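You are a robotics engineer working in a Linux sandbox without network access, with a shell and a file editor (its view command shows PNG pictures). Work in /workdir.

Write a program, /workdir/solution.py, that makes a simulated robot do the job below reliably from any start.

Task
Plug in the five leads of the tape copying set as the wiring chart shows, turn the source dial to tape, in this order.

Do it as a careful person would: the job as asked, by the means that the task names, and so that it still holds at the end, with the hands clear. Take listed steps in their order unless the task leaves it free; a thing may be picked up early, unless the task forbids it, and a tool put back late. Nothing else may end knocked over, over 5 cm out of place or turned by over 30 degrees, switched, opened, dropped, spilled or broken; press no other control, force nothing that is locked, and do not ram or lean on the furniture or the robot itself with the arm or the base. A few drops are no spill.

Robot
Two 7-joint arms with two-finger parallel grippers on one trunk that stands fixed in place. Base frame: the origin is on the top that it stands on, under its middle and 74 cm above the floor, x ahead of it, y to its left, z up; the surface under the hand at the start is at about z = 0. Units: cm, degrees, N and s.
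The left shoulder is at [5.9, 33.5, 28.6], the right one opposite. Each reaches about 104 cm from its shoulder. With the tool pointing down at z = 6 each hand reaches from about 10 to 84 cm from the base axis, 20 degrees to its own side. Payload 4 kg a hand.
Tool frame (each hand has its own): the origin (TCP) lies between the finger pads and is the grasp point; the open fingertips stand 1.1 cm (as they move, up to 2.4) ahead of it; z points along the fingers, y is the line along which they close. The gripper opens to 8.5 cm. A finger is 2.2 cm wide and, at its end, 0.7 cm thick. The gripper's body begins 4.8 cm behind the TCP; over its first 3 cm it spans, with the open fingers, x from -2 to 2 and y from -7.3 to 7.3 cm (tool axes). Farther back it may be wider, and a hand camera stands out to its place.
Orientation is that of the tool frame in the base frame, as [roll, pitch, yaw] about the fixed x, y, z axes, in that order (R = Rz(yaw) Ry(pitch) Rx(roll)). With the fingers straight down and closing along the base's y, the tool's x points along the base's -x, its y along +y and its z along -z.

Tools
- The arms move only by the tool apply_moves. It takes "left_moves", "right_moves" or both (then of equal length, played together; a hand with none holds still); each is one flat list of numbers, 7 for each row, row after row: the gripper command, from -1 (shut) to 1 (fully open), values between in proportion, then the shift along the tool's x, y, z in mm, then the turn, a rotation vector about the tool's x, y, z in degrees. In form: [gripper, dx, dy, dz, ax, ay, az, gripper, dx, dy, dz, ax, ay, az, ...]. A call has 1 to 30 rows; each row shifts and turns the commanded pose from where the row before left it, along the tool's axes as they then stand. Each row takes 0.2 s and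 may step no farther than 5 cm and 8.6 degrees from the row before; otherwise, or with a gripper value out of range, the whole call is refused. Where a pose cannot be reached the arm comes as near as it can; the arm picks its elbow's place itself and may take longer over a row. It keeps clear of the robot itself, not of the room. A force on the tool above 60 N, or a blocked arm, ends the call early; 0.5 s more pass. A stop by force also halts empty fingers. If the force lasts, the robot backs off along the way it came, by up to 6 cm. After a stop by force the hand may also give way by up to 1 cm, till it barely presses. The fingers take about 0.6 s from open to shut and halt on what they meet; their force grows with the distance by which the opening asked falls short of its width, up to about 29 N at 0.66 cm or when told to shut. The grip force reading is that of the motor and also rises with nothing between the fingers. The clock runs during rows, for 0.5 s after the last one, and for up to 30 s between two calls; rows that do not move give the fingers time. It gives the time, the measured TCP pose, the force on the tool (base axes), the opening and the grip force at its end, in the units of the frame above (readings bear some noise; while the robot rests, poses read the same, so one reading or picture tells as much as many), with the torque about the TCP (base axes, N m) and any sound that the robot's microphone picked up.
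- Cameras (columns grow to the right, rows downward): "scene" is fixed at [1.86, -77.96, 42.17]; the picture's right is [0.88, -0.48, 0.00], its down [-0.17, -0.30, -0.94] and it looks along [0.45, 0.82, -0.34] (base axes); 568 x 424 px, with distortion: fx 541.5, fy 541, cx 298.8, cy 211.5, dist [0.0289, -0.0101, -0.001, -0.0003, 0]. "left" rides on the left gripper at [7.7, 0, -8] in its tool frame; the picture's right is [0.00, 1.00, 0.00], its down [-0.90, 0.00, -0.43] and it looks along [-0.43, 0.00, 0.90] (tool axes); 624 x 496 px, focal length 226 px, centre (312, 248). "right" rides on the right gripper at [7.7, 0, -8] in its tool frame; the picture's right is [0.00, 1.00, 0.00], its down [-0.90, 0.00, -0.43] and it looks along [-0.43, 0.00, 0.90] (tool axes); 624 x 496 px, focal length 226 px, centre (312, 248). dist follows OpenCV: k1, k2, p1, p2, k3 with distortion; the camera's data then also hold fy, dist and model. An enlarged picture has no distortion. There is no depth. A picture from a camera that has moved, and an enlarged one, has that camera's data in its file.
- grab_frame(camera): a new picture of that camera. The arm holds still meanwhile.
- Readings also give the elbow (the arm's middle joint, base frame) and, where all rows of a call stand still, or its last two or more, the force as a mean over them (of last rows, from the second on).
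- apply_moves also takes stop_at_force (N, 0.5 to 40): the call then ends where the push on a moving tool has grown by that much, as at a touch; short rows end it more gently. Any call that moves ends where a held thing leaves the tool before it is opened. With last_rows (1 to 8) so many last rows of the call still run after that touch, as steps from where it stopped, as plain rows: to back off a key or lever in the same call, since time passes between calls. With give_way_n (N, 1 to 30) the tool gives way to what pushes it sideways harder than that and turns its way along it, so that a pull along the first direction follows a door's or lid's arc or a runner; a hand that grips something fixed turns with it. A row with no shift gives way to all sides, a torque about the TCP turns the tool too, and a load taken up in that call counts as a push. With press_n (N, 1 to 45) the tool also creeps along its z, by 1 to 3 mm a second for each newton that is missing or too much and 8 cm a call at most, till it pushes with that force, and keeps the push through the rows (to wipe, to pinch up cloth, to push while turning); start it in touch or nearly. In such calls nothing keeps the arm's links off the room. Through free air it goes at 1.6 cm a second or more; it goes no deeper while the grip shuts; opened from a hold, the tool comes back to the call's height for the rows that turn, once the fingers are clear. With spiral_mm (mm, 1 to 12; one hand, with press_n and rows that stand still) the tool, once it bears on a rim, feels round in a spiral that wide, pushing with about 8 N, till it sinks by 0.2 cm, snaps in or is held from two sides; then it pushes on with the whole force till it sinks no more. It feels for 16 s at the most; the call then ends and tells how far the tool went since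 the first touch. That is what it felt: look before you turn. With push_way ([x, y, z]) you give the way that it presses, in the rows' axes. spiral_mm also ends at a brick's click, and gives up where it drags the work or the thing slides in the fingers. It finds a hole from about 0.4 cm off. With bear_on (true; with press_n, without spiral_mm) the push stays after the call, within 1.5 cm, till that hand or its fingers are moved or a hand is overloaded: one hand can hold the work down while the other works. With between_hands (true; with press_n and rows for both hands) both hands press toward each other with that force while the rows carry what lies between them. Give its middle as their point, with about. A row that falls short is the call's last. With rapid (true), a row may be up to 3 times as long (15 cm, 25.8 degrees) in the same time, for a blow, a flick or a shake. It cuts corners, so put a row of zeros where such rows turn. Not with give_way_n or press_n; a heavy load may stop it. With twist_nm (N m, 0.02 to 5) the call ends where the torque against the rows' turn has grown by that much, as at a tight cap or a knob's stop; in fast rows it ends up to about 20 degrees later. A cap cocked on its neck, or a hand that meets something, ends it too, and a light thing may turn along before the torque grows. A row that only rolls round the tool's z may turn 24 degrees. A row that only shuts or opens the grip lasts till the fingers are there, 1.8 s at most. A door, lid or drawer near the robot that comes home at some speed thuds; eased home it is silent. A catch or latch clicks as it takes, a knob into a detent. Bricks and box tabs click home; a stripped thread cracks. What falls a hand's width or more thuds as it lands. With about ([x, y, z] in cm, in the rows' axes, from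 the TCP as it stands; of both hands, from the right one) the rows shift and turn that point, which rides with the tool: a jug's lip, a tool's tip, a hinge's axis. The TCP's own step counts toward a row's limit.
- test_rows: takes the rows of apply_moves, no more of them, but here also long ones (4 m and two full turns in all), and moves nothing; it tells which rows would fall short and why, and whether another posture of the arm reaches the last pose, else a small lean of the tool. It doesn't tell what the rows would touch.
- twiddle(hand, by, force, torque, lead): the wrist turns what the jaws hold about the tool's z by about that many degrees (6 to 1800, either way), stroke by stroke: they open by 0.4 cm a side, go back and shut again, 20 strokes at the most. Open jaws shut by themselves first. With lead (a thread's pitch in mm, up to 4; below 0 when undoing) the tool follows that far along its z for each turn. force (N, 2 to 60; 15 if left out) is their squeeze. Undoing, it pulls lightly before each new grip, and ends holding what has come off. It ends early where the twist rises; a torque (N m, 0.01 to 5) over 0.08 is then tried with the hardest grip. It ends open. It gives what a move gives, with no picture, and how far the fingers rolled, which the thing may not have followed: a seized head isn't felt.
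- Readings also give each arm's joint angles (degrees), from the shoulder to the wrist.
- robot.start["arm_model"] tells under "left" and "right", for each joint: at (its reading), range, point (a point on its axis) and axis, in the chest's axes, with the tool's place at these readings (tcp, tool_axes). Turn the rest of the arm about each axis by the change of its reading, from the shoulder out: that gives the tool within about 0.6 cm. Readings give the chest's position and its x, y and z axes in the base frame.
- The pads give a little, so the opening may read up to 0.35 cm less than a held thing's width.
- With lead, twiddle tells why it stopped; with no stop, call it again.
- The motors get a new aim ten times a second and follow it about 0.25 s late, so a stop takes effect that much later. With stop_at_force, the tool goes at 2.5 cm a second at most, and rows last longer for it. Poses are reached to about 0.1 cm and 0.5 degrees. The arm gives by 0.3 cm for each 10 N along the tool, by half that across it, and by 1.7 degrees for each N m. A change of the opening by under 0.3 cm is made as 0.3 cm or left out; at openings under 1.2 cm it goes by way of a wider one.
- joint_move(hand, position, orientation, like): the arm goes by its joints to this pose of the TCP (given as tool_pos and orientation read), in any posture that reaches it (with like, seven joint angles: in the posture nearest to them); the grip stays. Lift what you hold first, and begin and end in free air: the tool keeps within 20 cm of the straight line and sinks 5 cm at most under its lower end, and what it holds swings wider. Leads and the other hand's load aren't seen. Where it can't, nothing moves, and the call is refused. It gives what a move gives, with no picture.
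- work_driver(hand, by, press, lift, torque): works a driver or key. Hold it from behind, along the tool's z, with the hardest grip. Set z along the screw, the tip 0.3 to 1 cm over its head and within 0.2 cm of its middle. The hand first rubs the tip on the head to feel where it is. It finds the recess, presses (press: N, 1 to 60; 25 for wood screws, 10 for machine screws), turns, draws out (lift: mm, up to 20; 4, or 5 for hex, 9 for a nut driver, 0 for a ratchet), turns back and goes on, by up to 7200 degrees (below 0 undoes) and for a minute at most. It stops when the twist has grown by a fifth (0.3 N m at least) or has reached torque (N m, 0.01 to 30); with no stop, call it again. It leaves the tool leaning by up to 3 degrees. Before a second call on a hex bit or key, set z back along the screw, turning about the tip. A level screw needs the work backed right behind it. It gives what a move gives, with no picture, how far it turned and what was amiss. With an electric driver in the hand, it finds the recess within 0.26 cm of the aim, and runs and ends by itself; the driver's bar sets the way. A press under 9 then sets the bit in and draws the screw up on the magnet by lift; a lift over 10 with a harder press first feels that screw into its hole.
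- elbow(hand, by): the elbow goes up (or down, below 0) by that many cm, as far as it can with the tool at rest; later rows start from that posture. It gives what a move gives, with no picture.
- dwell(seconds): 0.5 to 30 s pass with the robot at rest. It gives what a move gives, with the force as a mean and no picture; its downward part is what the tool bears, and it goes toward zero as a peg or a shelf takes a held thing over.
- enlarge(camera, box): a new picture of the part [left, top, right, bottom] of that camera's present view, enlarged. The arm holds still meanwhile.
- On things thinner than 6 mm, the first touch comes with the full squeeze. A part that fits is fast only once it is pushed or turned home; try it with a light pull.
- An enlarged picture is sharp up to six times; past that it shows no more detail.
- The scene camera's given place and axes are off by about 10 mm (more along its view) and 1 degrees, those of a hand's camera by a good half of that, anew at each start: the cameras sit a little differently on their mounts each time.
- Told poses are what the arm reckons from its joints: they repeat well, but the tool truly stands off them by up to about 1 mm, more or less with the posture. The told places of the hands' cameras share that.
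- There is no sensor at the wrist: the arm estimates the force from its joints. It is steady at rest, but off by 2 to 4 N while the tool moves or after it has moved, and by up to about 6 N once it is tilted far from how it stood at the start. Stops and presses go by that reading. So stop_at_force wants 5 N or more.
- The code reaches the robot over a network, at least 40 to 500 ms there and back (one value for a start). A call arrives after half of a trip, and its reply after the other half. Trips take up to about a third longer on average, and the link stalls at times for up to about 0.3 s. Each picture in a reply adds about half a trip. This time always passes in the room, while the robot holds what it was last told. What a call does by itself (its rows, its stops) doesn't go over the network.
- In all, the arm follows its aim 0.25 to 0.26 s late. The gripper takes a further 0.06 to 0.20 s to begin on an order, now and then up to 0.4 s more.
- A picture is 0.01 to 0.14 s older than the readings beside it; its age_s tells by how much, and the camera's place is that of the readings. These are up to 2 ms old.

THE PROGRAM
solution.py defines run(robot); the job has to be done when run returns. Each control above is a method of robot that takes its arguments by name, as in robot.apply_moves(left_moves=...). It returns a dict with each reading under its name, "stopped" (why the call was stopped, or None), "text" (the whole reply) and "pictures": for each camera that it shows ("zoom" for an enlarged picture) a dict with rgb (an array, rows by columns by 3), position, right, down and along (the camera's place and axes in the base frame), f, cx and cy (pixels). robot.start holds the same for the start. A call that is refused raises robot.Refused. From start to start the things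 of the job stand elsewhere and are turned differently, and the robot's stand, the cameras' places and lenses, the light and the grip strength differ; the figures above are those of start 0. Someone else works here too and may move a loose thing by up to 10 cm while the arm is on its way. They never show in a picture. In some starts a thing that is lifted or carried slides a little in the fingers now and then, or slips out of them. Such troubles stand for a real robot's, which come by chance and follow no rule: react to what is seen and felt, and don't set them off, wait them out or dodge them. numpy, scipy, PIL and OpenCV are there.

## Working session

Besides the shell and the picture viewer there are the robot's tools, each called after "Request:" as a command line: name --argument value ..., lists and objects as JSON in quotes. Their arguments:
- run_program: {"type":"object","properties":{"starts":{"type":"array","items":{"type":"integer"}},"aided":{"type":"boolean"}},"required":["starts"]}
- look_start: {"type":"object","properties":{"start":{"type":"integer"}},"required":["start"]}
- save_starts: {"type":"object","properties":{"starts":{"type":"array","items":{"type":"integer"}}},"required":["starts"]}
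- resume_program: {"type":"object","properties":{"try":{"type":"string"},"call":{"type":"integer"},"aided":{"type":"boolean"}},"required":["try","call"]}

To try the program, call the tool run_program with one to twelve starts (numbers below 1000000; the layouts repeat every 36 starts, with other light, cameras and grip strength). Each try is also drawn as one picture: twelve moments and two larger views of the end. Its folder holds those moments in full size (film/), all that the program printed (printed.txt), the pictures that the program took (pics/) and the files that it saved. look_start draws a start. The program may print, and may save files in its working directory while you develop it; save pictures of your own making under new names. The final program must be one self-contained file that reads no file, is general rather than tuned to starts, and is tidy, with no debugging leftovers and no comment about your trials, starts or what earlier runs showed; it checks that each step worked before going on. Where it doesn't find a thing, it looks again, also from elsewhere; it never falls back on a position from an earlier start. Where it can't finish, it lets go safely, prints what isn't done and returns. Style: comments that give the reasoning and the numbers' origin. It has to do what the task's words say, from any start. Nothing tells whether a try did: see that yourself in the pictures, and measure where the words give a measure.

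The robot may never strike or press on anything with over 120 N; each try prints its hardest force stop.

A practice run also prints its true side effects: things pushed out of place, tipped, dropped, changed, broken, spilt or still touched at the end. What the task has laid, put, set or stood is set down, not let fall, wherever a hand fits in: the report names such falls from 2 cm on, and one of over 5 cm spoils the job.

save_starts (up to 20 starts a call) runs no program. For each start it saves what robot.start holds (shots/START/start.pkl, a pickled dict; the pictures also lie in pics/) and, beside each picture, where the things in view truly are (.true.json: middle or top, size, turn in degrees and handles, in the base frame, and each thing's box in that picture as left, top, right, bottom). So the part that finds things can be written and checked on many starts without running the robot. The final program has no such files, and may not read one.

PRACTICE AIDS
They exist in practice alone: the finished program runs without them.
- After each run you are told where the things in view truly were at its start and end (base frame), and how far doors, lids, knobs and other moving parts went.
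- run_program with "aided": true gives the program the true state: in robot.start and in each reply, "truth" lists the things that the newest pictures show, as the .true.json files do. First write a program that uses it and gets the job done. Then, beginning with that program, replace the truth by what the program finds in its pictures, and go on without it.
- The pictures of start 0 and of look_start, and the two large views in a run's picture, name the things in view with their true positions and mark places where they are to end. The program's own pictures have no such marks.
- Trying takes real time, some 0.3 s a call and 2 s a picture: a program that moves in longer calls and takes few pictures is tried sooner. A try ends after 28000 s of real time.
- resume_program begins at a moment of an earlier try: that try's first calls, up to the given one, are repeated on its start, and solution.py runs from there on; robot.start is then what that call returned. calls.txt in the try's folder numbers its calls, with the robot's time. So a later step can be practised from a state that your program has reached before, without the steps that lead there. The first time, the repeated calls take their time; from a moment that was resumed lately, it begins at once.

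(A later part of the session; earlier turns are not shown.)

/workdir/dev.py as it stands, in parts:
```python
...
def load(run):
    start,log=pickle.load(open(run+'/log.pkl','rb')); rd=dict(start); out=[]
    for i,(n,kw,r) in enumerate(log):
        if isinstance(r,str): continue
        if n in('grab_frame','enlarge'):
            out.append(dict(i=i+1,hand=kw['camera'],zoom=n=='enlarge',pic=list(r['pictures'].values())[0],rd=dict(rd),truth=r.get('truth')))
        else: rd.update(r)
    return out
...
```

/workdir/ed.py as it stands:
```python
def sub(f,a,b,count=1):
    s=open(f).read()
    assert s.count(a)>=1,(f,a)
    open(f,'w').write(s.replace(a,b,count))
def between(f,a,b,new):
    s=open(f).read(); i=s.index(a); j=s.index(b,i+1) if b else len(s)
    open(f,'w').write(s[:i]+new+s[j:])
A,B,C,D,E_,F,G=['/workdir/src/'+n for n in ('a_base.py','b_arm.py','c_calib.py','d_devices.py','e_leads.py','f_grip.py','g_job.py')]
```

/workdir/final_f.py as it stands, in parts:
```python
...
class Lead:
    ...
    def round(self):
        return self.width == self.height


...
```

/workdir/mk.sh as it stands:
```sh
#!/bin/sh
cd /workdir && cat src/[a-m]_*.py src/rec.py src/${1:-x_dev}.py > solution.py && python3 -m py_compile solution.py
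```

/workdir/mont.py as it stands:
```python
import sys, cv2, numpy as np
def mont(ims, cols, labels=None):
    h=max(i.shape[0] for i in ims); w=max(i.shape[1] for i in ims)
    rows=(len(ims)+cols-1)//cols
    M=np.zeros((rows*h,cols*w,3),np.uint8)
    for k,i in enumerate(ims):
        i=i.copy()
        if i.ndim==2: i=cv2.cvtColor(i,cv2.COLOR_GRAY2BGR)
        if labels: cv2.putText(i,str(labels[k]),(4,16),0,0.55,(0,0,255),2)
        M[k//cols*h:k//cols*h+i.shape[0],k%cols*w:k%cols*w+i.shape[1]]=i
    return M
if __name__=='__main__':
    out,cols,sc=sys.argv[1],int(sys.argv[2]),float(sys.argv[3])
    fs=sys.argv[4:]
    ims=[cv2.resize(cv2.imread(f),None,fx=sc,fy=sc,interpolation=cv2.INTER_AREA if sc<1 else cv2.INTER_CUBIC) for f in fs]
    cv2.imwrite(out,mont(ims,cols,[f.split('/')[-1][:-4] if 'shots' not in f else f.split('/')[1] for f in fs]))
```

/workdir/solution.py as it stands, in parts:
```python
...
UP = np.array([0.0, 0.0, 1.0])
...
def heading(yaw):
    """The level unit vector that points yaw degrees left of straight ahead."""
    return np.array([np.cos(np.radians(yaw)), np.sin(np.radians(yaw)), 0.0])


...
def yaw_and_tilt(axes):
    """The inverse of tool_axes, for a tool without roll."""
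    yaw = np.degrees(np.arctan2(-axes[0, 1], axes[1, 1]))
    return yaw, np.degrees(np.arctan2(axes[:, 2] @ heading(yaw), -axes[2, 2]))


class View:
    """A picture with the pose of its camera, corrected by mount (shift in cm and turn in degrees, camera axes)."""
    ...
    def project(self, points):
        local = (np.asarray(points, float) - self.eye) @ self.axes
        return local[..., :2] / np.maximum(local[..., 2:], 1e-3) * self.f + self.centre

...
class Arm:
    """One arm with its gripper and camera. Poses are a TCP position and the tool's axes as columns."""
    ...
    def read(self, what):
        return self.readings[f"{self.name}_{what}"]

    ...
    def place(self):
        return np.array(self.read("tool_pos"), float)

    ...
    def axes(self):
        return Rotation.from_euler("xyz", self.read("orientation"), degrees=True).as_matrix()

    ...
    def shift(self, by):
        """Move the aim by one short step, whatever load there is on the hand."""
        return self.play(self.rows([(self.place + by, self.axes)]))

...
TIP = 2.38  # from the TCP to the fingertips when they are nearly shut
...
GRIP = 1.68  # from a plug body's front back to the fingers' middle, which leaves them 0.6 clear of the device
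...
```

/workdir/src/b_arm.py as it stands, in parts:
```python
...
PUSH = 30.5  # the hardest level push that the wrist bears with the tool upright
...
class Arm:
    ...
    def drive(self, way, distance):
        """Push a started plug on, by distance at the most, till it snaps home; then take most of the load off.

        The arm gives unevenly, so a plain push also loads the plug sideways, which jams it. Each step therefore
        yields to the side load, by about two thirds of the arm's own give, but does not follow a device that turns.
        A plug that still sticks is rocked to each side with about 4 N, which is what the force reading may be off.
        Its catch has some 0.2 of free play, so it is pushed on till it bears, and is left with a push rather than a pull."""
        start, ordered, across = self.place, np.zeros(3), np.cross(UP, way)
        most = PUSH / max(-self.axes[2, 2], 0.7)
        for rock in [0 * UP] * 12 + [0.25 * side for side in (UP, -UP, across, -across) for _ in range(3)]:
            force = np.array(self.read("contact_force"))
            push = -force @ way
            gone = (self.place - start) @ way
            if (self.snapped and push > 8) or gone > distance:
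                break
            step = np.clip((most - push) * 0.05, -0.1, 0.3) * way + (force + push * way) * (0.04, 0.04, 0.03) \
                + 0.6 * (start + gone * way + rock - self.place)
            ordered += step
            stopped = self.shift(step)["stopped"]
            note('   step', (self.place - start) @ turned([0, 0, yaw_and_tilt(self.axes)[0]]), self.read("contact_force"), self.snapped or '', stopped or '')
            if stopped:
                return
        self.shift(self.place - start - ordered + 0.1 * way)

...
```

Request:
resume_program --try "053_start147727" --call 575

```text
start 147727: the program ran to its end; ended at 1234 s after 8 calls; force stops 0; side effects: none; picture: runs/055_start147727/film.png
truly, at the start (base frame, cm): red lead middle [21.0, 34.1, 0.3]; red plug middle [33.2, 32.9, 0.6], turned -111.0 degrees; red plug middle [31.0, 26.9, 0.6], turned -111.0 degrees; yellow lead middle [24.1, 19.1, 0.3]; yellow plug middle [35.5, 14.8, 0.6], turned -126.0 degrees; yellow plug middle [31.2, 9.3, 0.6], turned -126.0 degrees; green lead middle [30.6, 10.3, 0.3]; green plug middle [42.7, 12.7, 0.6], turned -93.0 degrees; green plug middle [42.3, 6.3, 0.6], turned -93.0 degrees; white lead middle [28.4, -22.8, 0.3]; white plug middle [38.9, -16.2, 0.6], turned -68.0 degrees; white plug middle [40.2, -21.4, 0.6], turned -69.0 degrees; blue lead middle [19.1, -19.9, 0.4]; blue plug middle [31.7, -22.8, 0.6], turned -112.0 degrees; blue plug middle [26.8, -27.9, 0.7], turned -116.0 degrees; source dial middle [51.8, -8.0, 8.1], turned to 0.0 degrees (shut 0.0, open 120.0)
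truly, at the end (base frame, cm): red lead middle [34.4, 2.3, 1.9]; yellow lead middle [34.4, 28.9, 1.6]; green lead middle [24.7, -51.2, 0.3]; green plug middle [34.8, -48.3, 0.6], turned -109.0 degrees; green plug middle [37.5, -57.5, 0.7], turned -106.0 degrees; white lead middle [34.4, 6.0, 1.7]; blue lead middle [34.2, -16.8, 1.6]; blue plug middle [45.6, -11.4, 3.7], turned -90.0 degrees; blue plug middle [45.3, -23.3, 3.5], turned -91.0 degrees; source dial middle [53.0, -7.7, 8.1], turned to 0.0 degrees (shut 0.0, open 120.0); disk drive middle [52.6, -23.3, 5.0], turned -90.0 degrees; small speaker middle [52.5, -33.0, 6.8], turned -89.0 degrees; audio converter middle [52.6, -7.7, 3.5], turned -90.0 degrees; wiring chart middle [70.0, -1.6, 16.3], turned -90.0 degrees
truly, parts that move: source dial turns from 0 (shut) to 120 (open) degrees: 0 at the start, 0 to 0 on the way, 0 at the end
start [ 44.68 -23.25   5.68] [179.9, 8.5, 179.5] [-4.9, -2.3, -2.3] None None
1 apply_moves [0. 0. 0.] [ 44.8  -23.2    5.78] [0.1, -1.8, -0.9] [0.33, 0.03, 0.08] 2.58 None
2 apply_moves [ -1.3  -0.2 -40.3] [ 44.31 -23.24   9.76] [0.0, -2.3, -2.9] [0.45, 0.01, -0.04] 2.58 None
3 apply_moves [  70.5   -1.7 -215.9] [ 34.05 -23.34  30.09] [0.3, -0.1, 0.4] [0.06, 0.08, -0.02] 2.58 None
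```

```bash
cd /workdir && cat > src/x_gap3.py <<'E'


def note(*what):
    pass


def run(robot):
    import pickle
    HAND = 'left'
    arm = Arm(robot, HAND, dict(robot.start)); arm.opening = 0.0
    print('start', arm.place, arm.read('contact_force'), robot.start.get('heard'), '|', [l for l in robot.start['text'].split('\n') if not l.startswith(('left_', 'right_', 'chest'))])
    yaw, tilt = yaw_and_tilt(arm.axes); ahead = heading(yaw)
    front = arm.place + TIP * arm.axes[:, 2] + GRIP * ahead + 0.3 * UP
    p = robot.grab_frame(camera='scene')['pictures']['scene']
    u, v = View(p, np.zeros(6)).project(front - 1.0 * ahead)
    box = [int(u - 47), int(v - 35), int(u + 47), int(v + 35)]
    shots = []
    start = arm.place
    def step(d):
        f = np.array(arm.read('contact_force'))
        r = arm.shift(d * ahead + (f - (f @ ahead) * ahead) * 0.02)
        return '%.2f/%.0f%s' % (arm.place[0], -arm.read('contact_force')[0], ' ' + str(r.get('heard')).upper() if r.get('heard') else '')
    def shot():
        shots.append(robot.enlarge(camera='scene', box=box)['pictures']['zoom']['rgb'])
    def push(most):
        out = []
        for _ in range(25):
            out.append(step(0.15))
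            if -arm.read('contact_force')[0] > most: break
        print('in ', ' '.join(out)); shot()
    def pull(d):
        out = []
        for _ in range(30):
            out.append(step(-0.3 if -arm.read('contact_force')[0] > 6 else -0.1))
            if arm.place[0] < seat - d or arm.read('contact_force')[0] > 22: break
        print('out', d, ' '.join(out)); shot()
    shot()
    push(24); seat = arm.place[0] - 0.06
    for d in (0.06, 0.13, 0.2, 0.3):
        pull(d); push(22)
    pickle.dump(shots, open('shots.pkl', 'wb'))
E
cat src/[a-m]_*.py src/x_gap3.py > solution.py && python3 -m py_compile solution.py
```

```text
(no output)
```

Request:
resume_program --try "053_start147727" --call 571

```text
start 147727: the program ran to its end; ended at 1399 s after 173 calls; force stops 0; side effects: sp blue lead b is still touched; picture: runs/056_start147727/film.png
truly, at the start (base frame, cm): red lead middle [21.0, 34.1, 0.3]; red plug middle [33.2, 32.9, 0.6], turned -111.0 degrees; red plug middle [31.0, 26.9, 0.6], turned -111.0 degrees; yellow lead middle [24.1, 19.1, 0.3]; yellow plug middle [35.5, 14.8, 0.6], turned -126.0 degrees; yellow plug middle [31.2, 9.3, 0.6], turned -126.0 degrees; green lead middle [30.6, 10.3, 0.3]; green plug middle [42.7, 12.7, 0.6], turned -93.0 degrees; green plug middle [42.3, 6.3, 0.6], turned -93.0 degrees; white lead middle [28.4, -22.8, 0.3]; white plug middle [38.9, -16.2, 0.6], turned -68.0 degrees; white plug middle [40.2, -21.4, 0.6], turned -69.0 degrees; blue lead middle [19.1, -19.9, 0.4]; blue plug middle [31.7, -22.8, 0.6], turned -112.0 degrees; blue plug middle [26.8, -27.9, 0.7], turned -116.0 degrees; source dial middle [51.8, -8.0, 8.1], turned to 0.0 degrees (shut 0.0, open 120.0)
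truly, at the end (base frame, cm): red lead middle [34.4, 2.3, 1.9]; red plug middle [45.9, 8.7, 3.6], turned -90.0 degrees; red plug middle [45.9, -3.7, 3.6], turned -90.0 degrees; yellow lead middle [34.4, 28.9, 1.6]; yellow plug middle [45.7, 24.6, 3.6], turned -90.0 degrees; green lead middle [24.7, -51.2, 0.3]; green plug middle [34.8, -48.3, 0.6], turned -109.0 degrees; green plug middle [37.5, -57.5, 0.7], turned -106.0 degrees; white lead middle [34.4, 6.0, 1.7]; white plug middle [45.9, 12.6, 3.6], turned -90.0 degrees; white plug middle [45.9, -0.1, 3.6], turned -90.0 degrees; blue lead middle [34.4, -17.3, 1.7]; blue plug middle [45.6, -11.5, 3.6], turned -90.0 degrees; blue plug middle [45.7, -23.6, 3.6], turned -90.0 degrees; source dial middle [53.0, -7.7, 8.1], turned to 0.0 degrees (shut 0.0, open 120.0); disk drive middle [52.6, -23.5, 5.0], turned -90.0 degrees
truly, parts that move: source dial turns from 0 (shut) to 120 (open) degrees: 0 at the start, 0 to 0 on the way, 0 at the end
start [ 44.89 -23.24   5.72] [1.4, -4.4, -0.7] None | ['time: 1221.4', "left joints allow a turn about the tool's z of: [70.0, -320.0]", "stopped in row 13 (left hand): the force on the tool changed by as much as was asked; the commanded pose now lies on the row's line, as far along as the tool got"]
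in  44.88/1 44.89/3 44.89/6 44.90/6 44.91/8 44.94/10 44.94/12 44.96/13 45.08/12 SNAP 45.11/14 45.11/16 45.15/17 45.15/18 45.16/20 45.16/23 45.17/25
out 0.06 45.16/20 45.15/16 45.15/13 45.14/8 45.13/5 45.13/5 45.12/4 45.12/3 45.12/3 45.11/2 45.08/-1 45.06/-2 45.05/-3 44.97/-4
in  44.97/-2 44.97/-0 44.98/3 44.98/4 44.98/6 44.99/7 45.06/8 45.06/10 45.07/11 45.07/13 45.08/14 45.08/17 45.09/19 45.13/21 45.16/22 45.16/24
out 0.13 45.16/20 45.15/14 45.14/12 45.13/7 45.12/5 45.12/3 45.12/4 45.10/3 45.10/2 45.10/2 45.09/0 45.09/-2 45.08/-2 45.08/-4 45.08/-4 45.08/-6 45.02/-6 45.01/-7 44.83/-6
in  44.82/-4 44.83/-1 44.83/0 44.84/2 44.85/4 44.85/6 44.86/7 44.96/7 44.99/7 45.04/9 45.12/10 45.12/12 45.12/14 45.13/16 45.13/17 45.14/18 45.15/20 45.16/23
out 0.2 45.16/19 45.15/14 45.14/11 45.13/7 45.12/4 45.12/4 45.12/4 45.11/3 45.11/2 45.10/1 45.10/-1 45.09/-2 45.09/-2 45.09/-3 45.09/-5 45.04/-6 45.04/-6 44.81/-7
in  44.82/-4 44.82/-3 44.82/-1 44.83/1 44.84/3 44.84/4 44.85/5 44.85/6 44.87/7 45.00/7 45.10/8 45.10/10 45.11/13 45.11/15 45.12/16 45.13/18 45.13/19 45.14/21 45.14/22
out 0.3 45.13/20 45.13/14 45.12/12 45.11/8 45.10/5 45.10/4 45.09/2 45.09/2 45.12/1 45.11/-1 45.11/-1 45.10/-2 45.10/-4 45.10/-4 45.09/-6 45.04/-7 44.98/-8 44.98/-8 44.93/-9 44.94/-10 44.68/-9
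in  44.65/-6 44.66/-4 44.66/-3 44.66/-1 44.67/1 44.68/3 44.68/4 44.69/5 44.69/6 44.70/7 44.87/7 45.05/8 45.12/10 45.13/12 45.13/13 45.14/16 45.14/17 45.15/19 45.15/20 45.16/21 45.16/23
```

```bash
cd /workdir && cp final_f.py solution.py && python3 - <<'E'
import cv2,glob,json,numpy as np
from mont import mont
def seats(r):
    F=sorted(glob.glob(r+'/pics/*_zoom.json'),key=lambda f:int(f.split('/')[-1].split('_')[0]))
    Z=[(f,json.load(open(f))) for f in F]
    return [(f,j) for f,j in Z if 1100<j['f']<1200 and j['position'][2]>23 and j['position'][0]>37]
ims=[];names=[]
for r in ('runs/053_start148954','runs/053_start144038','runs/053_start145267','runs/053_start150802'):
    S=seats(r)
    for f,j in S:
        if sum(abs(j['position'][1]-q['position'][1])<1.5 for _,q in S)>1:
            print(f,np.round(j['position'],1))
            ims.append(cv2.resize(cv2.imread(f[:-4]+'png')[280:420,242:382],None,fx=2,fy=2,interpolation=cv2.INTER_CUBIC)); names.append(r[-6:]+' '+f.split('/')[-1][:3])
cv2.imwrite('v/b.png',mont(ims,5,names))
E
```

```text
runs/053_start148954/pics/736_zoom.json [ 43.6 -26.5  27.1]
runs/053_start148954/pics/755_zoom.json [ 43.5 -27.6  27. ]
runs/053_start148954/pics/767_zoom.json [44.   7.1 27. ]
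runs/053_start148954/pics/770_zoom.json [44.  7. 27.]
runs/053_start148954/pics/806_zoom.json [43.9  7.  27. ]
runs/053_start144038/pics/584_zoom.json [ 44.1 -23.2  29.9]
runs/053_start144038/pics/702_zoom.json [ 44.1 -23.4  27.2]
runs/053_start145267/pics/685_zoom.json [ 43.8 -28.8  30.1]
runs/053_start145267/pics/724_zoom.json [ 44.  -28.5  27.1]
runs/053_start150802/pics/673_zoom.json [ 44.  -23.6  30. ]
runs/053_start150802/pics/783_zoom.json [ 44.2 -23.6  27. ]
```

View /workdir/v/b.png

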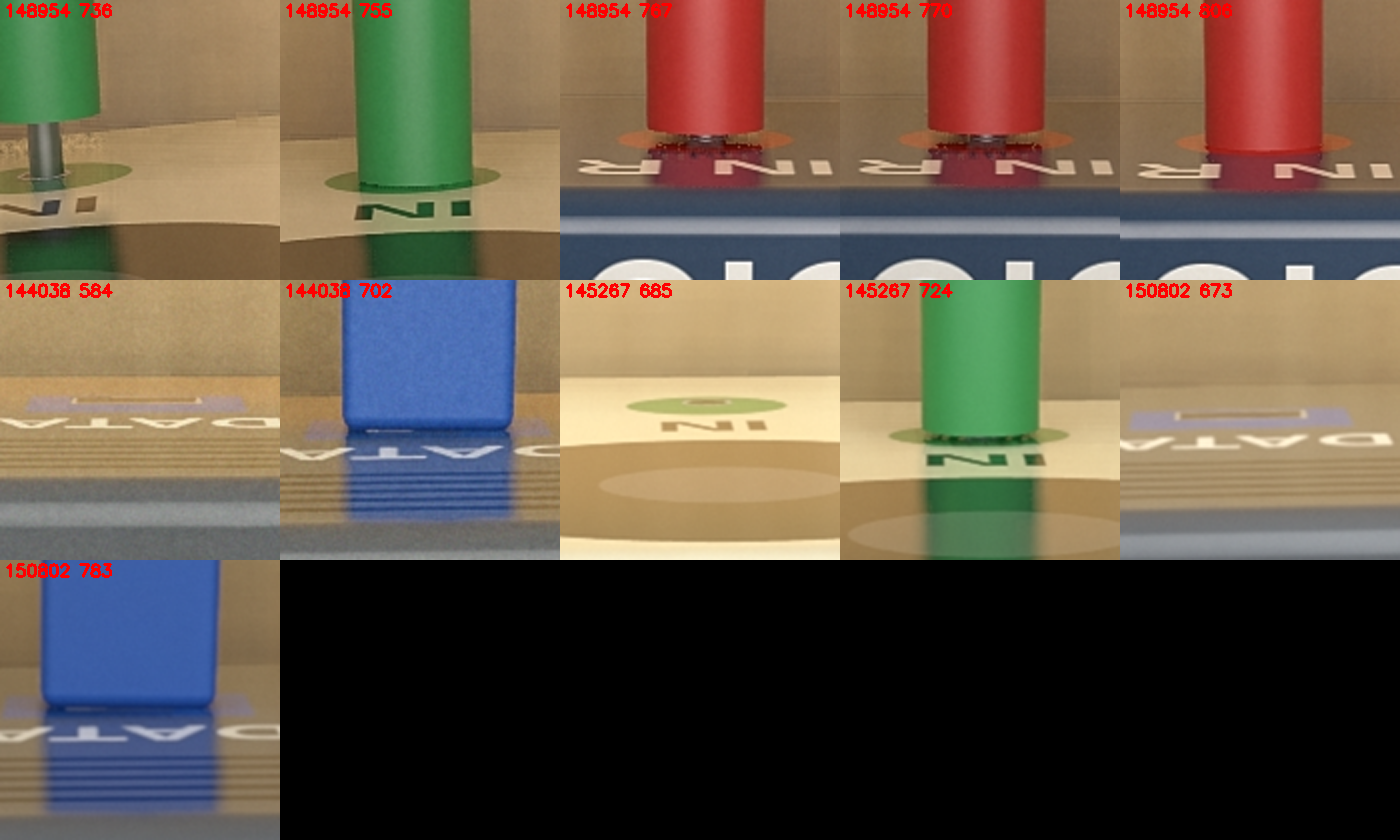

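```bash
cd /workdir && cp -r src src_053 && python3 - <<'E'
from ed import *
sub(B,'''"""Push a started plug on, by distance at the most, till it snaps home; then take most of the load off.''',
 '''"""Push a started plug on, by distance at the most, till it has snapped and bears; then take most of the load off.''')
sub(B,'''        Its catch has some 0.2 of free play, so it is pushed on till it bears, and is left with a push rather than a pull."""
        start, ordered, across = self.place, np.zeros(3), np.cross(UP, way)
        most = PUSH / max(-self.axes[2, 2], 0.7)
''','''        It may snap 0.2 before it is flush and goes just as hard after that, so only a full push that no longer moves
        it counts as bearing. It is left with a push of about 3 N rather than a pull."""
        start, ordered, across = self.place, np.zeros(3), np.cross(UP, way)
        most, gone = PUSH / max(-self.axes[2, 2], 0.7), 0.0
''')
sub(B,'''            gone = (self.place - start) @ way
            if (self.snapped and push > 8) or gone > distance:
''','''            before, gone = gone, (self.place - start) @ way
            if (self.snapped and push > PUSH - 4 and gone - before < 0.04) or gone > distance:
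''')
sub(B,"ordered + 0.1 * way)","ordered + 0.2 * way)")
E
./mk.sh && python3 - <<'E'
print([36*(6001+k)+l for k,l in enumerate([19,2,7,11,14,23,26,29,31,33,4,9])])
E
```

```text
[216055, 216074, 216115, 216155, 216194, 216239, 216278, 216317, 216355, 216393, 216400, 216441]
```

Request:
run_program --starts '[216055,216074,216115,216155,216194,216239,216278,216317,216355,216393,216400,216441]'

```text
start 216055: the program ran to its end; ended at 1340 s after 770 calls; force stops 0; side effects: none; picture: runs/057_start216055/film.png
truly, at the start (base frame, cm): red lead middle [21.0, 34.1, 0.3]; red plug middle [33.2, 32.9, 0.6], turned -111.0 degrees; red plug middle [31.0, 26.9, 0.6], turned -111.0 degrees; yellow lead middle [24.1, 19.1, 0.3]; yellow plug middle [35.5, 14.8, 0.6], turned -126.0 degrees; yellow plug middle [31.2, 9.3, 0.6], turned -126.0 degrees; green lead middle [30.6, 10.3, 0.3]; green plug middle [42.7, 12.7, 0.6], turned -93.0 degrees; green plug middle [42.3, 6.3, 0.6], turned -93.0 degrees; white lead middle [28.4, -22.8, 0.3]; white plug middle [38.9, -16.2, 0.6], turned -68.0 degrees; white plug middle [40.2, -21.4, 0.6], turned -69.0 degrees; blue lead middle [19.1, -19.9, 0.4]; blue plug middle [31.7, -22.8, 0.6], turned -112.0 degrees; blue plug middle [26.8, -27.9, 0.7], turned -116.0 degrees; source dial middle [51.8, -8.0, 8.1], turned to 0.0 degrees (shut 0.0, open 120.0)
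truly, at the end (base frame, cm): red lead middle [34.3, 2.3, 1.9]; red plug middle [45.9, 8.7, 3.6], turned -90.0 degrees; red plug middle [45.9, -3.7, 3.6], turned -91.0 degrees; yellow lead middle [34.4, 28.9, 1.5]; yellow plug middle [45.7, 34.2, 3.5], turned -89.0 degrees; yellow plug middle [45.7, 24.5, 3.6], turned -91.0 degrees; green lead middle [34.8, -23.9, 1.7]; green plug middle [45.7, -15.3, 3.6], turned -91.0 degrees; green plug middle [45.9, -32.9, 3.6], turned -90.0 degrees; white lead middle [34.4, 6.0, 1.7]; white plug middle [45.9, 12.5, 3.6], turned -90.0 degrees; white plug middle [45.9, -0.1, 3.6], turned -91.0 degrees; blue lead middle [34.4, -17.0, 1.6]; blue plug middle [45.5, -11.4, 3.6], turned -91.0 degrees; source dial middle [52.9, -7.8, 8.1], turned to 120.0 degrees (shut 0.0, open 120.0); small speaker middle [52.6, -32.9, 6.8], turned -90.0 degrees
truly, parts that move: source dial turns from 0 (shut) to 120 (open) degrees: 0 at the start, 0 to 120 on the way, 120 at the end
real 1613 seated 10 dial True started 0 troubles 0

start 216074: the program ran to its end; ended at 1154 s after 689 calls; force stops 0; side effects: none; picture: runs/057_start216074/film.png
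truly, at the start (base frame, cm): red lead middle [29.3, 31.4, 0.3]; red plug middle [41.3, 34.0, 0.6], turned -93.0 degrees; red plug middle [41.0, 27.6, 0.6], turned -93.0 degrees; yellow lead middle [22.8, 10.5, 0.4]; yellow plug middle [33.2, 15.7, 0.6], turned 124.0 degrees; yellow plug middle [32.9, 6.6, 0.6], turned 60.0 degrees; green lead middle [26.5, -2.7, 0.3]; green plug middle [37.8, 0.1, 0.6], turned -91.0 degrees; green plug middle [38.8, -7.0, 0.6], turned -102.0 degrees; white lead middle [31.0, -19.0, 0.3]; white plug middle [42.8, -19.2, 0.6], turned -99.0 degrees; white plug middle [41.8, -25.5, 0.6], turned -99.0 degrees; blue lead middle [19.2, -32.3, 0.3]; blue plug middle [26.8, -22.9, 0.5], turned -55.0 degrees; blue plug middle [30.5, -28.1, 0.5], turned -55.0 degrees; source dial middle [51.6, -6.5, 8.1], turned to 0.0 degrees (shut 0.0, open 120.0)
truly, at the end (base frame, cm): red lead middle [34.2, 3.2, 1.9]; red plug middle [45.9, 8.6, 3.6], turned -90.0 degrees; red plug middle [45.7, -2.1, 3.6], turned -92.0 degrees; yellow lead middle [34.7, 29.6, 2.8]; yellow plug middle [45.7, 34.1, 3.6], turned -89.0 degrees; yellow plug middle [45.7, 24.5, 3.6], turned 90.0 degrees; green lead middle [34.8, -23.2, 1.7]; green plug middle [45.4, -13.7, 3.6], turned -91.0 degrees; green plug middle [45.9, -33.0, 3.6], turned -90.0 degrees; white lead middle [34.3, 8.1, 1.8]; white plug middle [45.9, 12.4, 3.6], turned -90.0 degrees; white plug middle [45.8, 1.5, 3.6], turned -92.0 degrees; blue lead middle [34.3, -16.4, 1.7]; blue plug middle [45.2, -9.8, 3.6], turned -91.0 degrees; blue plug middle [45.7, -23.2, 3.6], turned -91.0 degrees; source dial middle [52.6, -6.3, 8.1], turned to 120.0 degrees (shut 0.0, open 120.0)
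truly, parts that move: source dial turns from 0 (shut) to 120 (open) degrees: 0 at the start, 0 to 120 on the way, 120 at the end
real 1442 seated 10 dial True started 0 troubles 0

start 216115: the program ran to its end; ended at 1159 s after 721 calls; force stops 0; side effects: none; picture: runs/057_start216115/film.png
truly, at the start (base frame, cm): red lead middle [28.2, 40.8, 0.3]; red plug middle [40.4, 42.4, 0.6], turned -97.0 degrees; red plug middle [39.6, 36.1, 0.6], turned -97.0 degrees; yellow lead middle [29.0, 15.8, 0.4]; yellow plug middle [38.5, 23.7, 0.6], turned -64.0 degrees; yellow plug middle [40.6, 17.8, 0.6], turned -68.0 degrees; green lead middle [23.0, 7.4, 0.4]; green plug middle [35.0, 7.3, 0.6], turned -108.0 degrees; green plug middle [33.9, 1.2, 0.6], turned -103.0 degrees; white lead middle [26.3, -12.7, 0.3]; white plug middle [37.1, -6.8, 0.6], turned -77.0 degrees; white plug middle [38.6, -13.1, 0.6], turned -77.0 degrees; blue lead middle [26.1, -23.4, 0.3]; blue plug middle [37.5, -19.5, 0.5], turned -87.0 degrees; blue plug middle [37.9, -25.9, 0.5], turned -87.0 degrees; source dial middle [52.6, -2.9, 8.1], turned to 0.0 degrees (shut 0.0, open 120.0)
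truly, at the end (base frame, cm): red lead middle [34.3, 7.3, 1.9]; red plug middle [45.9, 13.5, 3.6], turned -90.0 degrees; red plug middle [45.8, 1.3, 3.6], turned -91.0 degrees; yellow lead middle [34.4, 33.4, 1.5]; yellow plug middle [45.7, 38.3, 3.5], turned -91.0 degrees; yellow plug middle [45.7, 29.3, 3.6], turned -90.0 degrees; green lead middle [34.7, -19.2, 1.7]; green plug middle [45.6, -10.3, 3.6], turned -91.0 degrees; green plug middle [45.9, -28.4, 3.6], turned -90.0 degrees; white lead middle [34.4, 11.2, 1.8]; white plug middle [45.9, 17.3, 3.6], turned -90.0 degrees; white plug middle [45.9, 4.9, 3.6], turned -91.0 degrees; blue lead middle [34.3, -12.5, 1.8]; blue plug middle [45.4, -6.4, 3.6], turned -91.0 degrees; blue plug middle [45.7, -19.1, 3.6], turned -91.0 degrees; source dial middle [52.8, -2.9, 8.1], turned to 120.0 degrees (shut 0.0, open 120.0)
truly, parts that move: source dial turns from 0 (shut) to 120 (open) degrees: 0 at the start, 0 to 120 on the way, 120 at the end
real 1413 seated 10 dial True started 0 troubles 3

start 216155: the program ran to its end; ended at 1239 s after 776 calls; force stops 0; side effects: none; picture: runs/057_start216155/film.png
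truly, at the start (base frame, cm): red lead middle [22.0, 28.4, 0.3]; red plug middle [31.7, 36.1, 0.6], turned -65.0 degrees; red plug middle [34.0, 30.4, 0.6], turned -67.0 degrees; yellow lead middle [21.5, 16.2, 0.5]; yellow plug middle [31.8, 21.6, 0.6], turned 120.0 degrees; yellow plug middle [32.3, 15.0, 0.6], turned 77.0 degrees; green lead middle [25.2, 0.2, 0.3]; green plug middle [34.3, 8.5, 0.6], turned -62.0 degrees; green plug middle [37.3, 2.8, 0.6], turned -62.0 degrees; white lead middle [27.6, -12.6, 0.3]; white plug middle [39.4, -9.0, 0.6], turned -88.0 degrees; white plug middle [39.6, -15.4, 0.6], turned -88.0 degrees; blue lead middle [23.2, -25.9, 0.3]; blue plug middle [34.7, -22.2, 0.5], turned -87.0 degrees; blue plug middle [34.9, -28.6, 0.5], turned -87.0 degrees; source dial middle [52.6, -1.8, 8.1], turned to 0.0 degrees (shut 0.0, open 120.0)
truly, at the end (base frame, cm): red lead middle [34.2, 7.4, 1.9]; red plug middle [45.9, 12.9, 3.6], turned -90.0 degrees; red plug middle [45.8, 2.3, 3.6], turned -91.0 degrees; yellow lead middle [35.3, 32.4, 1.8]; yellow plug middle [45.7, 37.1, 3.5], turned 90.0 degrees; yellow plug middle [45.7, 28.7, 3.6], turned 90.0 degrees; green lead middle [34.7, -18.0, 1.7]; green plug middle [45.7, -9.3, 3.6], turned -91.0 degrees; green plug middle [45.9, -27.0, 3.6], turned -90.0 degrees; white lead middle [34.3, 11.4, 1.8]; white plug middle [45.9, 16.7, 3.6], turned -90.0 degrees; white plug middle [45.9, 5.9, 3.6], turned -91.0 degrees; blue lead middle [34.3, -10.8, 1.7]; blue plug middle [45.5, -5.4, 3.6], turned -91.0 degrees; blue plug middle [45.7, -16.5, 3.6], turned -91.0 degrees; source dial middle [52.9, -1.8, 8.1], turned to 120.0 degrees (shut 0.0, open 120.0)
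truly, parts that move: source dial turns from 0 (shut) to 120 (open) degrees: 0 at the start, 0 to 120 on the way, 120 at the end
real 1464 seated 10 dial True started 0 troubles 0

start 216194: the program ran to its end; ended at 1141 s after 688 calls; force stops 0; side effects: none; picture: runs/057_start216194/film.png
truly, at the start (base frame, cm): red lead middle [21.9, 31.3, 0.3]; red plug middle [33.8, 28.3, 0.6], turned -119.0 degrees; red plug middle [30.7, 22.7, 0.6], turned -119.0 degrees; yellow lead middle [26.7, 13.3, 0.3]; yellow plug middle [38.9, 14.1, 0.6], turned -101.0 degrees; yellow plug middle [37.2, 7.8, 0.7], turned -98.0 degrees; green lead middle [29.7, 5.4, 0.3]; green plug middle [41.6, 2.8, 0.6], turned -116.0 degrees; green plug middle [38.8, -3.0, 0.6], turned -119.0 degrees; white lead middle [25.1, -9.7, 0.3]; white plug middle [36.9, -13.2, 0.6], turned -121.0 degrees; white plug middle [33.6, -18.7, 0.6], turned -121.0 degrees; blue lead middle [30.2, -30.9, 0.3]; blue plug middle [41.4, -26.5, 0.5], turned -84.0 degrees; blue plug middle [42.1, -32.8, 0.5], turned -84.0 degrees; source dial middle [52.9, -7.0, 8.1], turned to 0.0 degrees (shut 0.0, open 120.0)
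truly, at the end (base frame, cm): red lead middle [34.3, 2.9, 1.9]; red plug middle [45.9, 9.1, 3.6], turned -90.0 degrees; red plug middle [45.9, -2.9, 3.6], turned -91.0 degrees; yellow lead middle [34.4, 28.8, 1.5]; yellow plug middle [45.7, 33.9, 3.6], turned -89.0 degrees; yellow plug middle [45.7, 24.9, 3.5], turned -90.0 degrees; green lead middle [34.9, -23.8, 1.7]; green plug middle [45.7, -14.5, 3.6], turned -90.0 degrees; green plug middle [45.9, -33.5, 3.6], turned -90.0 degrees; white lead middle [34.4, 6.7, 1.8]; white plug middle [45.9, 12.9, 3.6], turned -90.0 degrees; white plug middle [45.9, 0.7, 3.6], turned -91.0 degrees; blue lead middle [34.3, -16.7, 1.8]; blue plug middle [45.5, -10.7, 3.6], turned -90.0 degrees; blue plug middle [45.7, -23.1, 3.6], turned -90.0 degrees; source dial middle [52.9, -7.0, 8.1], turned to 120.0 degrees (shut 0.0, open 120.0)
truly, parts that move: source dial turns from 0 (shut) to 120 (open) degrees: 0 at the start, 0 to 120 on the way, 120 at the end
real 1418 seated 10 dial True started 0 troubles 0

start 216239: the program ran to its end; ended at 1298 s after 784 calls; force stops 0; side effects: none; picture: runs/057_start216239/film.png
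truly, at the start (base frame, cm): red lead middle [21.3, 16.1, 0.3]; red plug middle [33.1, 19.6, 0.6], turned -88.0 degrees; red plug middle [33.3, 13.2, 0.6], turned -88.0 degrees; yellow lead middle [14.2, 1.5, 0.3]; yellow plug middle [25.9, 4.7, 0.6], turned -90.0 degrees; yellow plug middle [25.9, -1.7, 0.6], turned -90.0 degrees; green lead middle [24.7, -15.4, 0.3]; green plug middle [34.5, -8.0, 0.6], turned -68.0 degrees; green plug middle [36.9, -13.9, 0.6], turned -68.0 degrees; white lead middle [23.1, -26.6, 0.3]; white plug middle [34.9, -23.2, 0.6], turned -89.0 degrees; white plug middle [35.0, -29.6, 0.6], turned -89.0 degrees; blue lead middle [21.2, -36.3, 0.3]; blue plug middle [33.1, -38.0, 0.5], turned -114.0 degrees; blue plug middle [30.5, -43.8, 0.5], turned -114.0 degrees; source dial middle [47.9, -17.0, 8.1], turned to 0.0 degrees (shut 0.0, open 120.0)
truly, at the end (base frame, cm): red lead middle [29.3, -7.3, 1.9]; red plug middle [40.9, -1.3, 3.6], turned -90.0 degrees; red plug middle [40.9, -13.1, 3.6], turned -90.0 degrees; yellow lead middle [29.4, 18.7, 1.5]; yellow plug middle [40.7, 24.0, 3.6], turned -89.0 degrees; yellow plug middle [40.7, 14.5, 3.6], turned -90.0 degrees; green lead middle [29.8, -33.2, 1.7]; green plug middle [40.9, -24.7, 3.6], turned -90.0 degrees; green plug middle [40.9, -42.1, 3.6], turned -90.0 degrees; white lead middle [29.4, -3.4, 1.8]; white plug middle [40.9, 2.5, 3.6], turned -90.0 degrees; white plug middle [40.9, -9.5, 3.6], turned -90.0 degrees; blue lead middle [29.4, -26.7, 1.8]; blue plug middle [40.7, -20.8, 3.6], turned -90.0 degrees; blue plug middle [40.6, -33.0, 3.6], turned -92.0 degrees; source dial middle [48.0, -17.1, 8.1], turned to 120.0 degrees (shut 0.0, open 120.0)
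truly, parts that move: source dial turns from 0 (shut) to 120 (open) degrees: 0 at the start, 0 to 120 on the way, 120 at the end
real 1508 seated 10 dial True started 0 troubles 1

start 216278: the program ran to its end; ended at 1502 s after 742 calls; force stops 0; side effects: none; picture: runs/057_start216278/film.png
truly, at the start (base frame, cm): red lead middle [28.4, 25.9, 0.3]; red plug middle [37.2, 34.6, 0.6], turned -60.0 degrees; red plug middle [40.2, 28.9, 0.6], turned -60.0 degrees; yellow lead middle [19.3, 20.4, 0.4]; yellow plug middle [30.9, 17.8, 0.7], turned -118.0 degrees; yellow plug middle [28.3, 11.9, 0.6], turned -120.0 degrees; green lead middle [28.4, 1.7, 0.5]; green plug middle [39.1, 8.0, 0.6], turned -68.0 degrees; green plug middle [40.4, 2.5, 0.6], turned -74.0 degrees; white lead middle [24.2, 0.2, 0.3]; white plug middle [35.6, -4.1, 0.7], turned -124.0 degrees; white plug middle [32.4, -9.0, 0.6], turned -124.0 degrees; blue lead middle [27.9, -20.1, 0.3]; blue plug middle [39.6, -17.3, 0.5], turned -92.0 degrees; blue plug middle [39.4, -23.7, 0.5], turned -92.0 degrees; source dial middle [51.0, -1.9, 8.1], turned to 0.0 degrees (shut 0.0, open 120.0)
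truly, at the end (base frame, cm): red lead middle [34.3, 7.8, 1.9]; red plug middle [45.9, 13.6, 3.6], turned -90.0 degrees; red plug middle [45.9, 2.3, 3.6], turned -91.0 degrees; yellow lead middle [34.4, 33.6, 1.5]; yellow plug middle [45.7, 39.0, 3.5], turned -89.0 degrees; yellow plug middle [45.7, 29.4, 3.6], turned -90.0 degrees; green lead middle [35.2, -20.1, 1.9]; green plug middle [45.8, -9.4, 3.6], turned -90.0 degrees; green plug middle [45.9, -29.9, 3.6], turned -90.0 degrees; white lead middle [34.3, 11.8, 1.8]; white plug middle [45.9, 17.4, 3.6], turned -90.0 degrees; white plug middle [45.9, 5.9, 3.6], turned -91.0 degrees; blue lead middle [34.5, -12.4, 1.7]; blue plug middle [45.5, -5.5, 3.6], turned -90.0 degrees; blue plug middle [45.7, -19.4, 3.6], turned -91.0 degrees; source dial middle [52.9, -1.8, 8.1], turned to 120.0 degrees (shut 0.0, open 120.0)
truly, parts that move: source dial turns from 0 (shut) to 120 (open) degrees: 0 at the start, 0 to 120 on the way, 120 at the end
real 1611 seated 10 dial True started 0 troubles 0

start 216317: the program ran to its end; ended at 1904 s after 1111 calls; force stops 0; side effects: none; picture: runs/057_start216317/film.png
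truly, at the start (base frame, cm): red lead middle [27.1, 24.3, 0.3]; red plug middle [38.7, 27.9, 0.6], turned -86.0 degrees; red plug middle [39.3, 21.6, 0.6], turned -96.0 degrees; yellow lead middle [18.8, 15.8, 0.3]; yellow plug middle [30.7, 13.6, 0.6], turned -112.0 degrees; yellow plug middle [28.0, 8.3, 0.6], turned -118.0 degrees; green lead middle [28.1, 3.4, 0.3]; green plug middle [40.3, 1.8, 0.6], turned -112.0 degrees; green plug middle [37.8, -4.1, 0.6], turned -112.0 degrees; white lead middle [27.6, -11.7, 0.3]; white plug middle [39.7, -9.3, 0.6], turned -94.0 degrees; white plug middle [39.2, -15.7, 0.6], turned -94.0 degrees; blue lead middle [27.9, -33.0, 0.3]; blue plug middle [36.9, -25.0, 0.5], turned -64.0 degrees; blue plug middle [39.8, -30.7, 0.5], turned -64.0 degrees; source dial middle [52.3, -8.4, 8.1], turned to 0.0 degrees (shut 0.0, open 120.0)
truly, at the end (base frame, cm): red lead middle [34.4, 1.7, 1.9]; red plug middle [45.9, 7.9, 3.6], turned -90.0 degrees; red plug middle [45.9, -4.4, 3.6], turned -90.0 degrees; yellow lead middle [34.4, 27.1, 1.5]; yellow plug middle [45.7, 31.6, 3.5], turned -90.0 degrees; yellow plug middle [45.7, 23.7, 3.6], turned -90.0 degrees; green lead middle [34.9, -24.7, 1.7]; green plug middle [45.9, -16.0, 3.6], turned -90.0 degrees; green plug middle [45.9, -33.9, 3.6], turned -90.0 degrees; white lead middle [34.4, 5.4, 1.8]; white plug middle [45.9, 11.7, 3.6], turned -90.0 degrees; white plug middle [45.9, -0.8, 3.6], turned -90.0 degrees; blue lead middle [34.4, -17.6, 1.7]; blue plug middle [45.7, -12.1, 3.6], turned -90.0 degrees; blue plug middle [45.7, -23.4, 3.6], turned -90.0 degrees; source dial middle [53.0, -8.4, 8.1], turned to 120.0 degrees (shut 0.0, open 120.0)
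truly, parts that move: source dial turns from 0 (shut) to 120 (open) degrees: 0 at the start, 0 to 120 on the way, 120 at the end
real 2131 seated 10 dial True started 0 troubles 2

start 216355: the program ran to its end; ended at 1134 s after 712 calls; force stops 0; side effects: none; picture: runs/057_start216355/film.png
truly, at the start (base frame, cm): red lead middle [27.3, 30.9, 0.3]; red plug middle [39.6, 30.2, 0.6], turned -108.0 degrees; red plug middle [37.6, 24.1, 0.6], turned -108.0 degrees; yellow lead middle [21.9, 15.6, 0.3]; yellow plug middle [33.9, 17.1, 0.6], turned -98.0 degrees; yellow plug middle [33.0, 10.8, 0.6], turned -98.0 degrees; green lead middle [28.4, 4.4, 0.3]; green plug middle [40.7, 3.9, 0.6], turned -107.0 degrees; green plug middle [38.8, -2.2, 0.6], turned -107.0 degrees; white lead middle [26.4, -11.6, 0.3]; white plug middle [38.0, -7.5, 0.6], turned -85.0 degrees; white plug middle [38.5, -13.9, 0.6], turned -85.0 degrees; blue lead middle [22.6, -22.2, 0.3]; blue plug middle [34.6, -21.8, 0.5], turned -103.0 degrees; blue plug middle [33.1, -28.0, 0.5], turned -103.0 degrees; source dial middle [52.9, -7.0, 8.1], turned to 0.0 degrees (shut 0.0, open 120.0)
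truly, at the end (base frame, cm): red lead middle [34.3, 2.3, 1.9]; red plug middle [45.9, 8.0, 3.6], turned -90.0 degrees; red plug middle [45.9, -3.0, 3.6], turned -91.0 degrees; yellow lead middle [34.4, 28.4, 1.4]; yellow plug middle [45.7, 33.7, 3.5], turned -90.0 degrees; yellow plug middle [45.7, 23.8, 3.6], turned -90.0 degrees; green lead middle [34.8, -23.2, 1.7]; green plug middle [45.7, -14.6, 3.6], turned -90.0 degrees; green plug middle [45.9, -32.4, 3.6], turned -91.0 degrees; white lead middle [34.3, 6.2, 1.8]; white plug middle [45.9, 11.8, 3.6], turned -90.0 degrees; white plug middle [45.9, 0.6, 3.6], turned -91.0 degrees; blue lead middle [34.3, -16.5, 1.8]; blue plug middle [45.5, -10.7, 3.6], turned -91.0 degrees; blue plug middle [45.7, -22.7, 3.6], turned -91.0 degrees; source dial middle [52.9, -7.1, 8.1], turned to 120.0 degrees (shut 0.0, open 120.0)
truly, parts that move: source dial turns from 0 (shut) to 120 (open) degrees: 0 at the start, 0 to 120 on the way, 120 at the end
real 1392 seated 10 dial True started 0 troubles 0

start 216393: the program ran to its end; ended at 1311 s after 770 calls; force stops 0; side effects: none; picture: runs/057_start216393/film.png
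truly, at the start (base frame, cm): red lead middle [20.4, 24.3, 0.3]; red plug middle [32.1, 28.0, 0.6], turned -88.0 degrees; red plug middle [32.4, 21.6, 0.6], turned -88.0 degrees; yellow lead middle [18.7, 1.9, 0.3]; yellow plug middle [28.1, 9.5, 0.6], turned -66.0 degrees; yellow plug middle [30.7, 3.7, 0.6], turned -66.0 degrees; green lead middle [25.7, -6.4, 0.3]; green plug middle [36.5, -0.6, 0.6], turned -77.0 degrees; green plug middle [38.0, -6.8, 0.6], turned -77.0 degrees; white lead middle [23.1, -20.9, 0.3]; white plug middle [33.7, -14.6, 0.6], turned -74.0 degrees; white plug middle [35.4, -20.8, 0.6], turned -74.0 degrees; blue lead middle [23.2, -34.0, 0.3]; blue plug middle [33.5, -27.7, 0.5], turned -74.0 degrees; blue plug middle [35.2, -33.9, 0.5], turned -74.0 degrees; source dial middle [50.6, -12.5, 8.1], turned to 0.0 degrees (shut 0.0, open 120.0)
truly, at the end (base frame, cm): red lead middle [34.4, -2.2, 1.9]; red plug middle [45.9, 4.2, 3.6], turned -90.0 degrees; red plug middle [45.9, -8.5, 3.6], turned -90.0 degrees; yellow lead middle [34.4, 24.5, 1.6]; yellow plug middle [45.7, 29.9, 3.6], turned -89.0 degrees; yellow plug middle [45.7, 20.0, 3.6], turned -90.0 degrees; green lead middle [34.9, -28.9, 1.7]; green plug middle [45.9, -20.1, 3.6], turned -90.0 degrees; green plug middle [45.9, -38.5, 3.6], turned -90.0 degrees; white lead middle [34.4, 1.8, 1.8]; white plug middle [45.9, 8.0, 3.6], turned -90.0 degrees; white plug middle [45.9, -4.9, 3.6], turned -90.0 degrees; blue lead middle [34.4, -22.5, 1.8]; blue plug middle [45.7, -16.2, 3.6], turned -90.0 degrees; blue plug middle [45.7, -29.2, 3.6], turned -91.0 degrees; source dial middle [53.0, -12.5, 8.1], turned to 120.0 degrees (shut 0.0, open 120.0)
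truly, parts that move: source dial turns from 0 (shut) to 120 (open) degrees: 0 at the start, 0 to 120 on the way, 120 at the end
real 1513 seated 10 dial True started 0 troubles 0

start 216400: the program ran to its end; ended at 1741 s after 877 calls; force stops 0; side effects: none; picture: runs/057_start216400/film.png
truly, at the start (base frame, cm): red lead middle [21.0, 28.3, 0.3]; red plug middle [33.3, 28.6, 0.6], turned -104.0 degrees; red plug middle [31.8, 22.4, 0.6], turned -104.0 degrees; yellow lead middle [18.7, 11.7, 0.3]; yellow plug middle [30.4, 9.0, 0.6], turned -118.0 degrees; yellow plug middle [27.4, 3.4, 0.6], turned -118.0 degrees; green lead middle [21.1, -12.9, 0.3]; green plug middle [28.7, -3.2, 0.6], turned -53.0 degrees; green plug middle [32.6, -8.3, 0.6], turned -53.0 degrees; white lead middle [24.6, -30.8, 0.3]; white plug middle [33.6, -22.4, 0.6], turned -62.0 degrees; white plug middle [36.6, -28.0, 0.6], turned -62.0 degrees; blue lead middle [22.3, -42.9, 0.3]; blue plug middle [29.9, -33.5, 0.5], turned -54.0 degrees; blue plug middle [33.6, -38.7, 0.5], turned -54.0 degrees; source dial middle [46.2, -12.8, 8.1], turned to 0.0 degrees (shut 0.0, open 120.0)
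truly, at the end (base frame, cm): red lead middle [29.3, -2.9, 1.9]; red plug middle [40.9, 2.9, 3.6], turned -90.0 degrees; red plug middle [40.8, -8.5, 3.6], turned -91.0 degrees; yellow lead middle [29.4, 21.8, 1.5]; yellow plug middle [40.7, 26.8, 3.6], turned -91.0 degrees; yellow plug middle [40.7, 18.7, 3.6], turned -90.0 degrees; green lead middle [29.9, -29.6, 1.7]; green plug middle [40.6, -20.1, 3.6], turned -91.0 degrees; green plug middle [40.9, -39.3, 3.6], turned -90.0 degrees; white lead middle [29.3, 1.0, 1.8]; white plug middle [40.9, 6.7, 3.6], turned -90.0 degrees; white plug middle [40.9, -4.9, 3.6], turned -91.0 degrees; blue lead middle [29.3, -22.6, 1.8]; blue plug middle [40.4, -16.3, 3.6], turned -90.0 degrees; blue plug middle [40.6, -28.9, 3.6], turned -90.0 degrees; source dial middle [47.8, -12.7, 8.1], turned to 120.0 degrees (shut 0.0, open 120.0)
truly, parts that move: source dial turns from 0 (shut) to 120 (open) degrees: 0 at the start, 0 to 120 on the way, 120 at the end
real 1855 seated 10 dial True started 0 troubles 2

start 216441: the program ran to its end; ended at 1405 s after 807 calls; force stops 0; side effects: none; picture: runs/057_start216441/film.png
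truly, at the start (base frame, cm): red lead middle [26.0, 27.7, 0.3]; red plug middle [37.8, 31.2, 0.6], turned -89.0 degrees; red plug middle [37.9, 24.8, 0.6], turned -89.0 degrees; yellow lead middle [26.8, 17.5, 0.3]; yellow plug middle [38.8, 18.2, 0.6], turned -102.0 degrees; yellow plug middle [37.5, 12.0, 0.6], turned -102.0 degrees; green lead middle [27.7, 3.9, 0.3]; green plug middle [39.8, 6.1, 0.6], turned -94.0 degrees; green plug middle [39.3, -0.3, 0.6], turned -94.0 degrees; white lead middle [27.9, -13.2, 0.3]; white plug middle [39.6, -9.5, 0.6], turned -87.0 degrees; white plug middle [39.9, -15.8, 0.6], turned -87.0 degrees; blue lead middle [20.5, -15.8, 0.4]; blue plug middle [32.5, -14.0, 0.5], turned -97.0 degrees; blue plug middle [31.6, -20.4, 0.5], turned -97.0 degrees; source dial middle [51.0, -7.0, 8.1], turned to 0.0 degrees (shut 0.0, open 120.0)
truly, at the end (base frame, cm): red lead middle [34.3, 2.8, 1.9]; red plug middle [45.9, 8.6, 3.6], turned -90.0 degrees; red plug middle [45.8, -2.6, 3.6], turned -91.0 degrees; yellow lead middle [34.5, 29.7, 1.5]; yellow plug middle [45.7, 35.6, 3.5], turned -90.0 degrees; yellow plug middle [45.7, 24.4, 3.6], turned -90.0 degrees; green lead middle [35.4, -25.4, 1.7]; green plug middle [45.6, -14.2, 3.6], turned -90.0 degrees; green plug middle [45.9, -37.0, 3.6], turned -91.0 degrees; white lead middle [34.3, 6.7, 1.8]; white plug middle [45.9, 12.4, 3.6], turned -90.0 degrees; white plug middle [45.9, 1.0, 3.6], turned -91.0 degrees; blue lead middle [34.5, -16.6, 1.4]; blue plug middle [45.4, -10.3, 3.6], turned -90.0 degrees; blue plug middle [45.7, -23.2, 3.6], turned -91.0 degrees; source dial middle [52.8, -6.7, 8.1], turned to 120.0 degrees (shut 0.0, open 120.0)
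truly, parts that move: source dial turns from 0 (shut) to 120 (open) degrees: 0 at the start, 0 to 120 on the way, 120 at the end
real 1665 seated 10 dial True started 0 troubles 0
```

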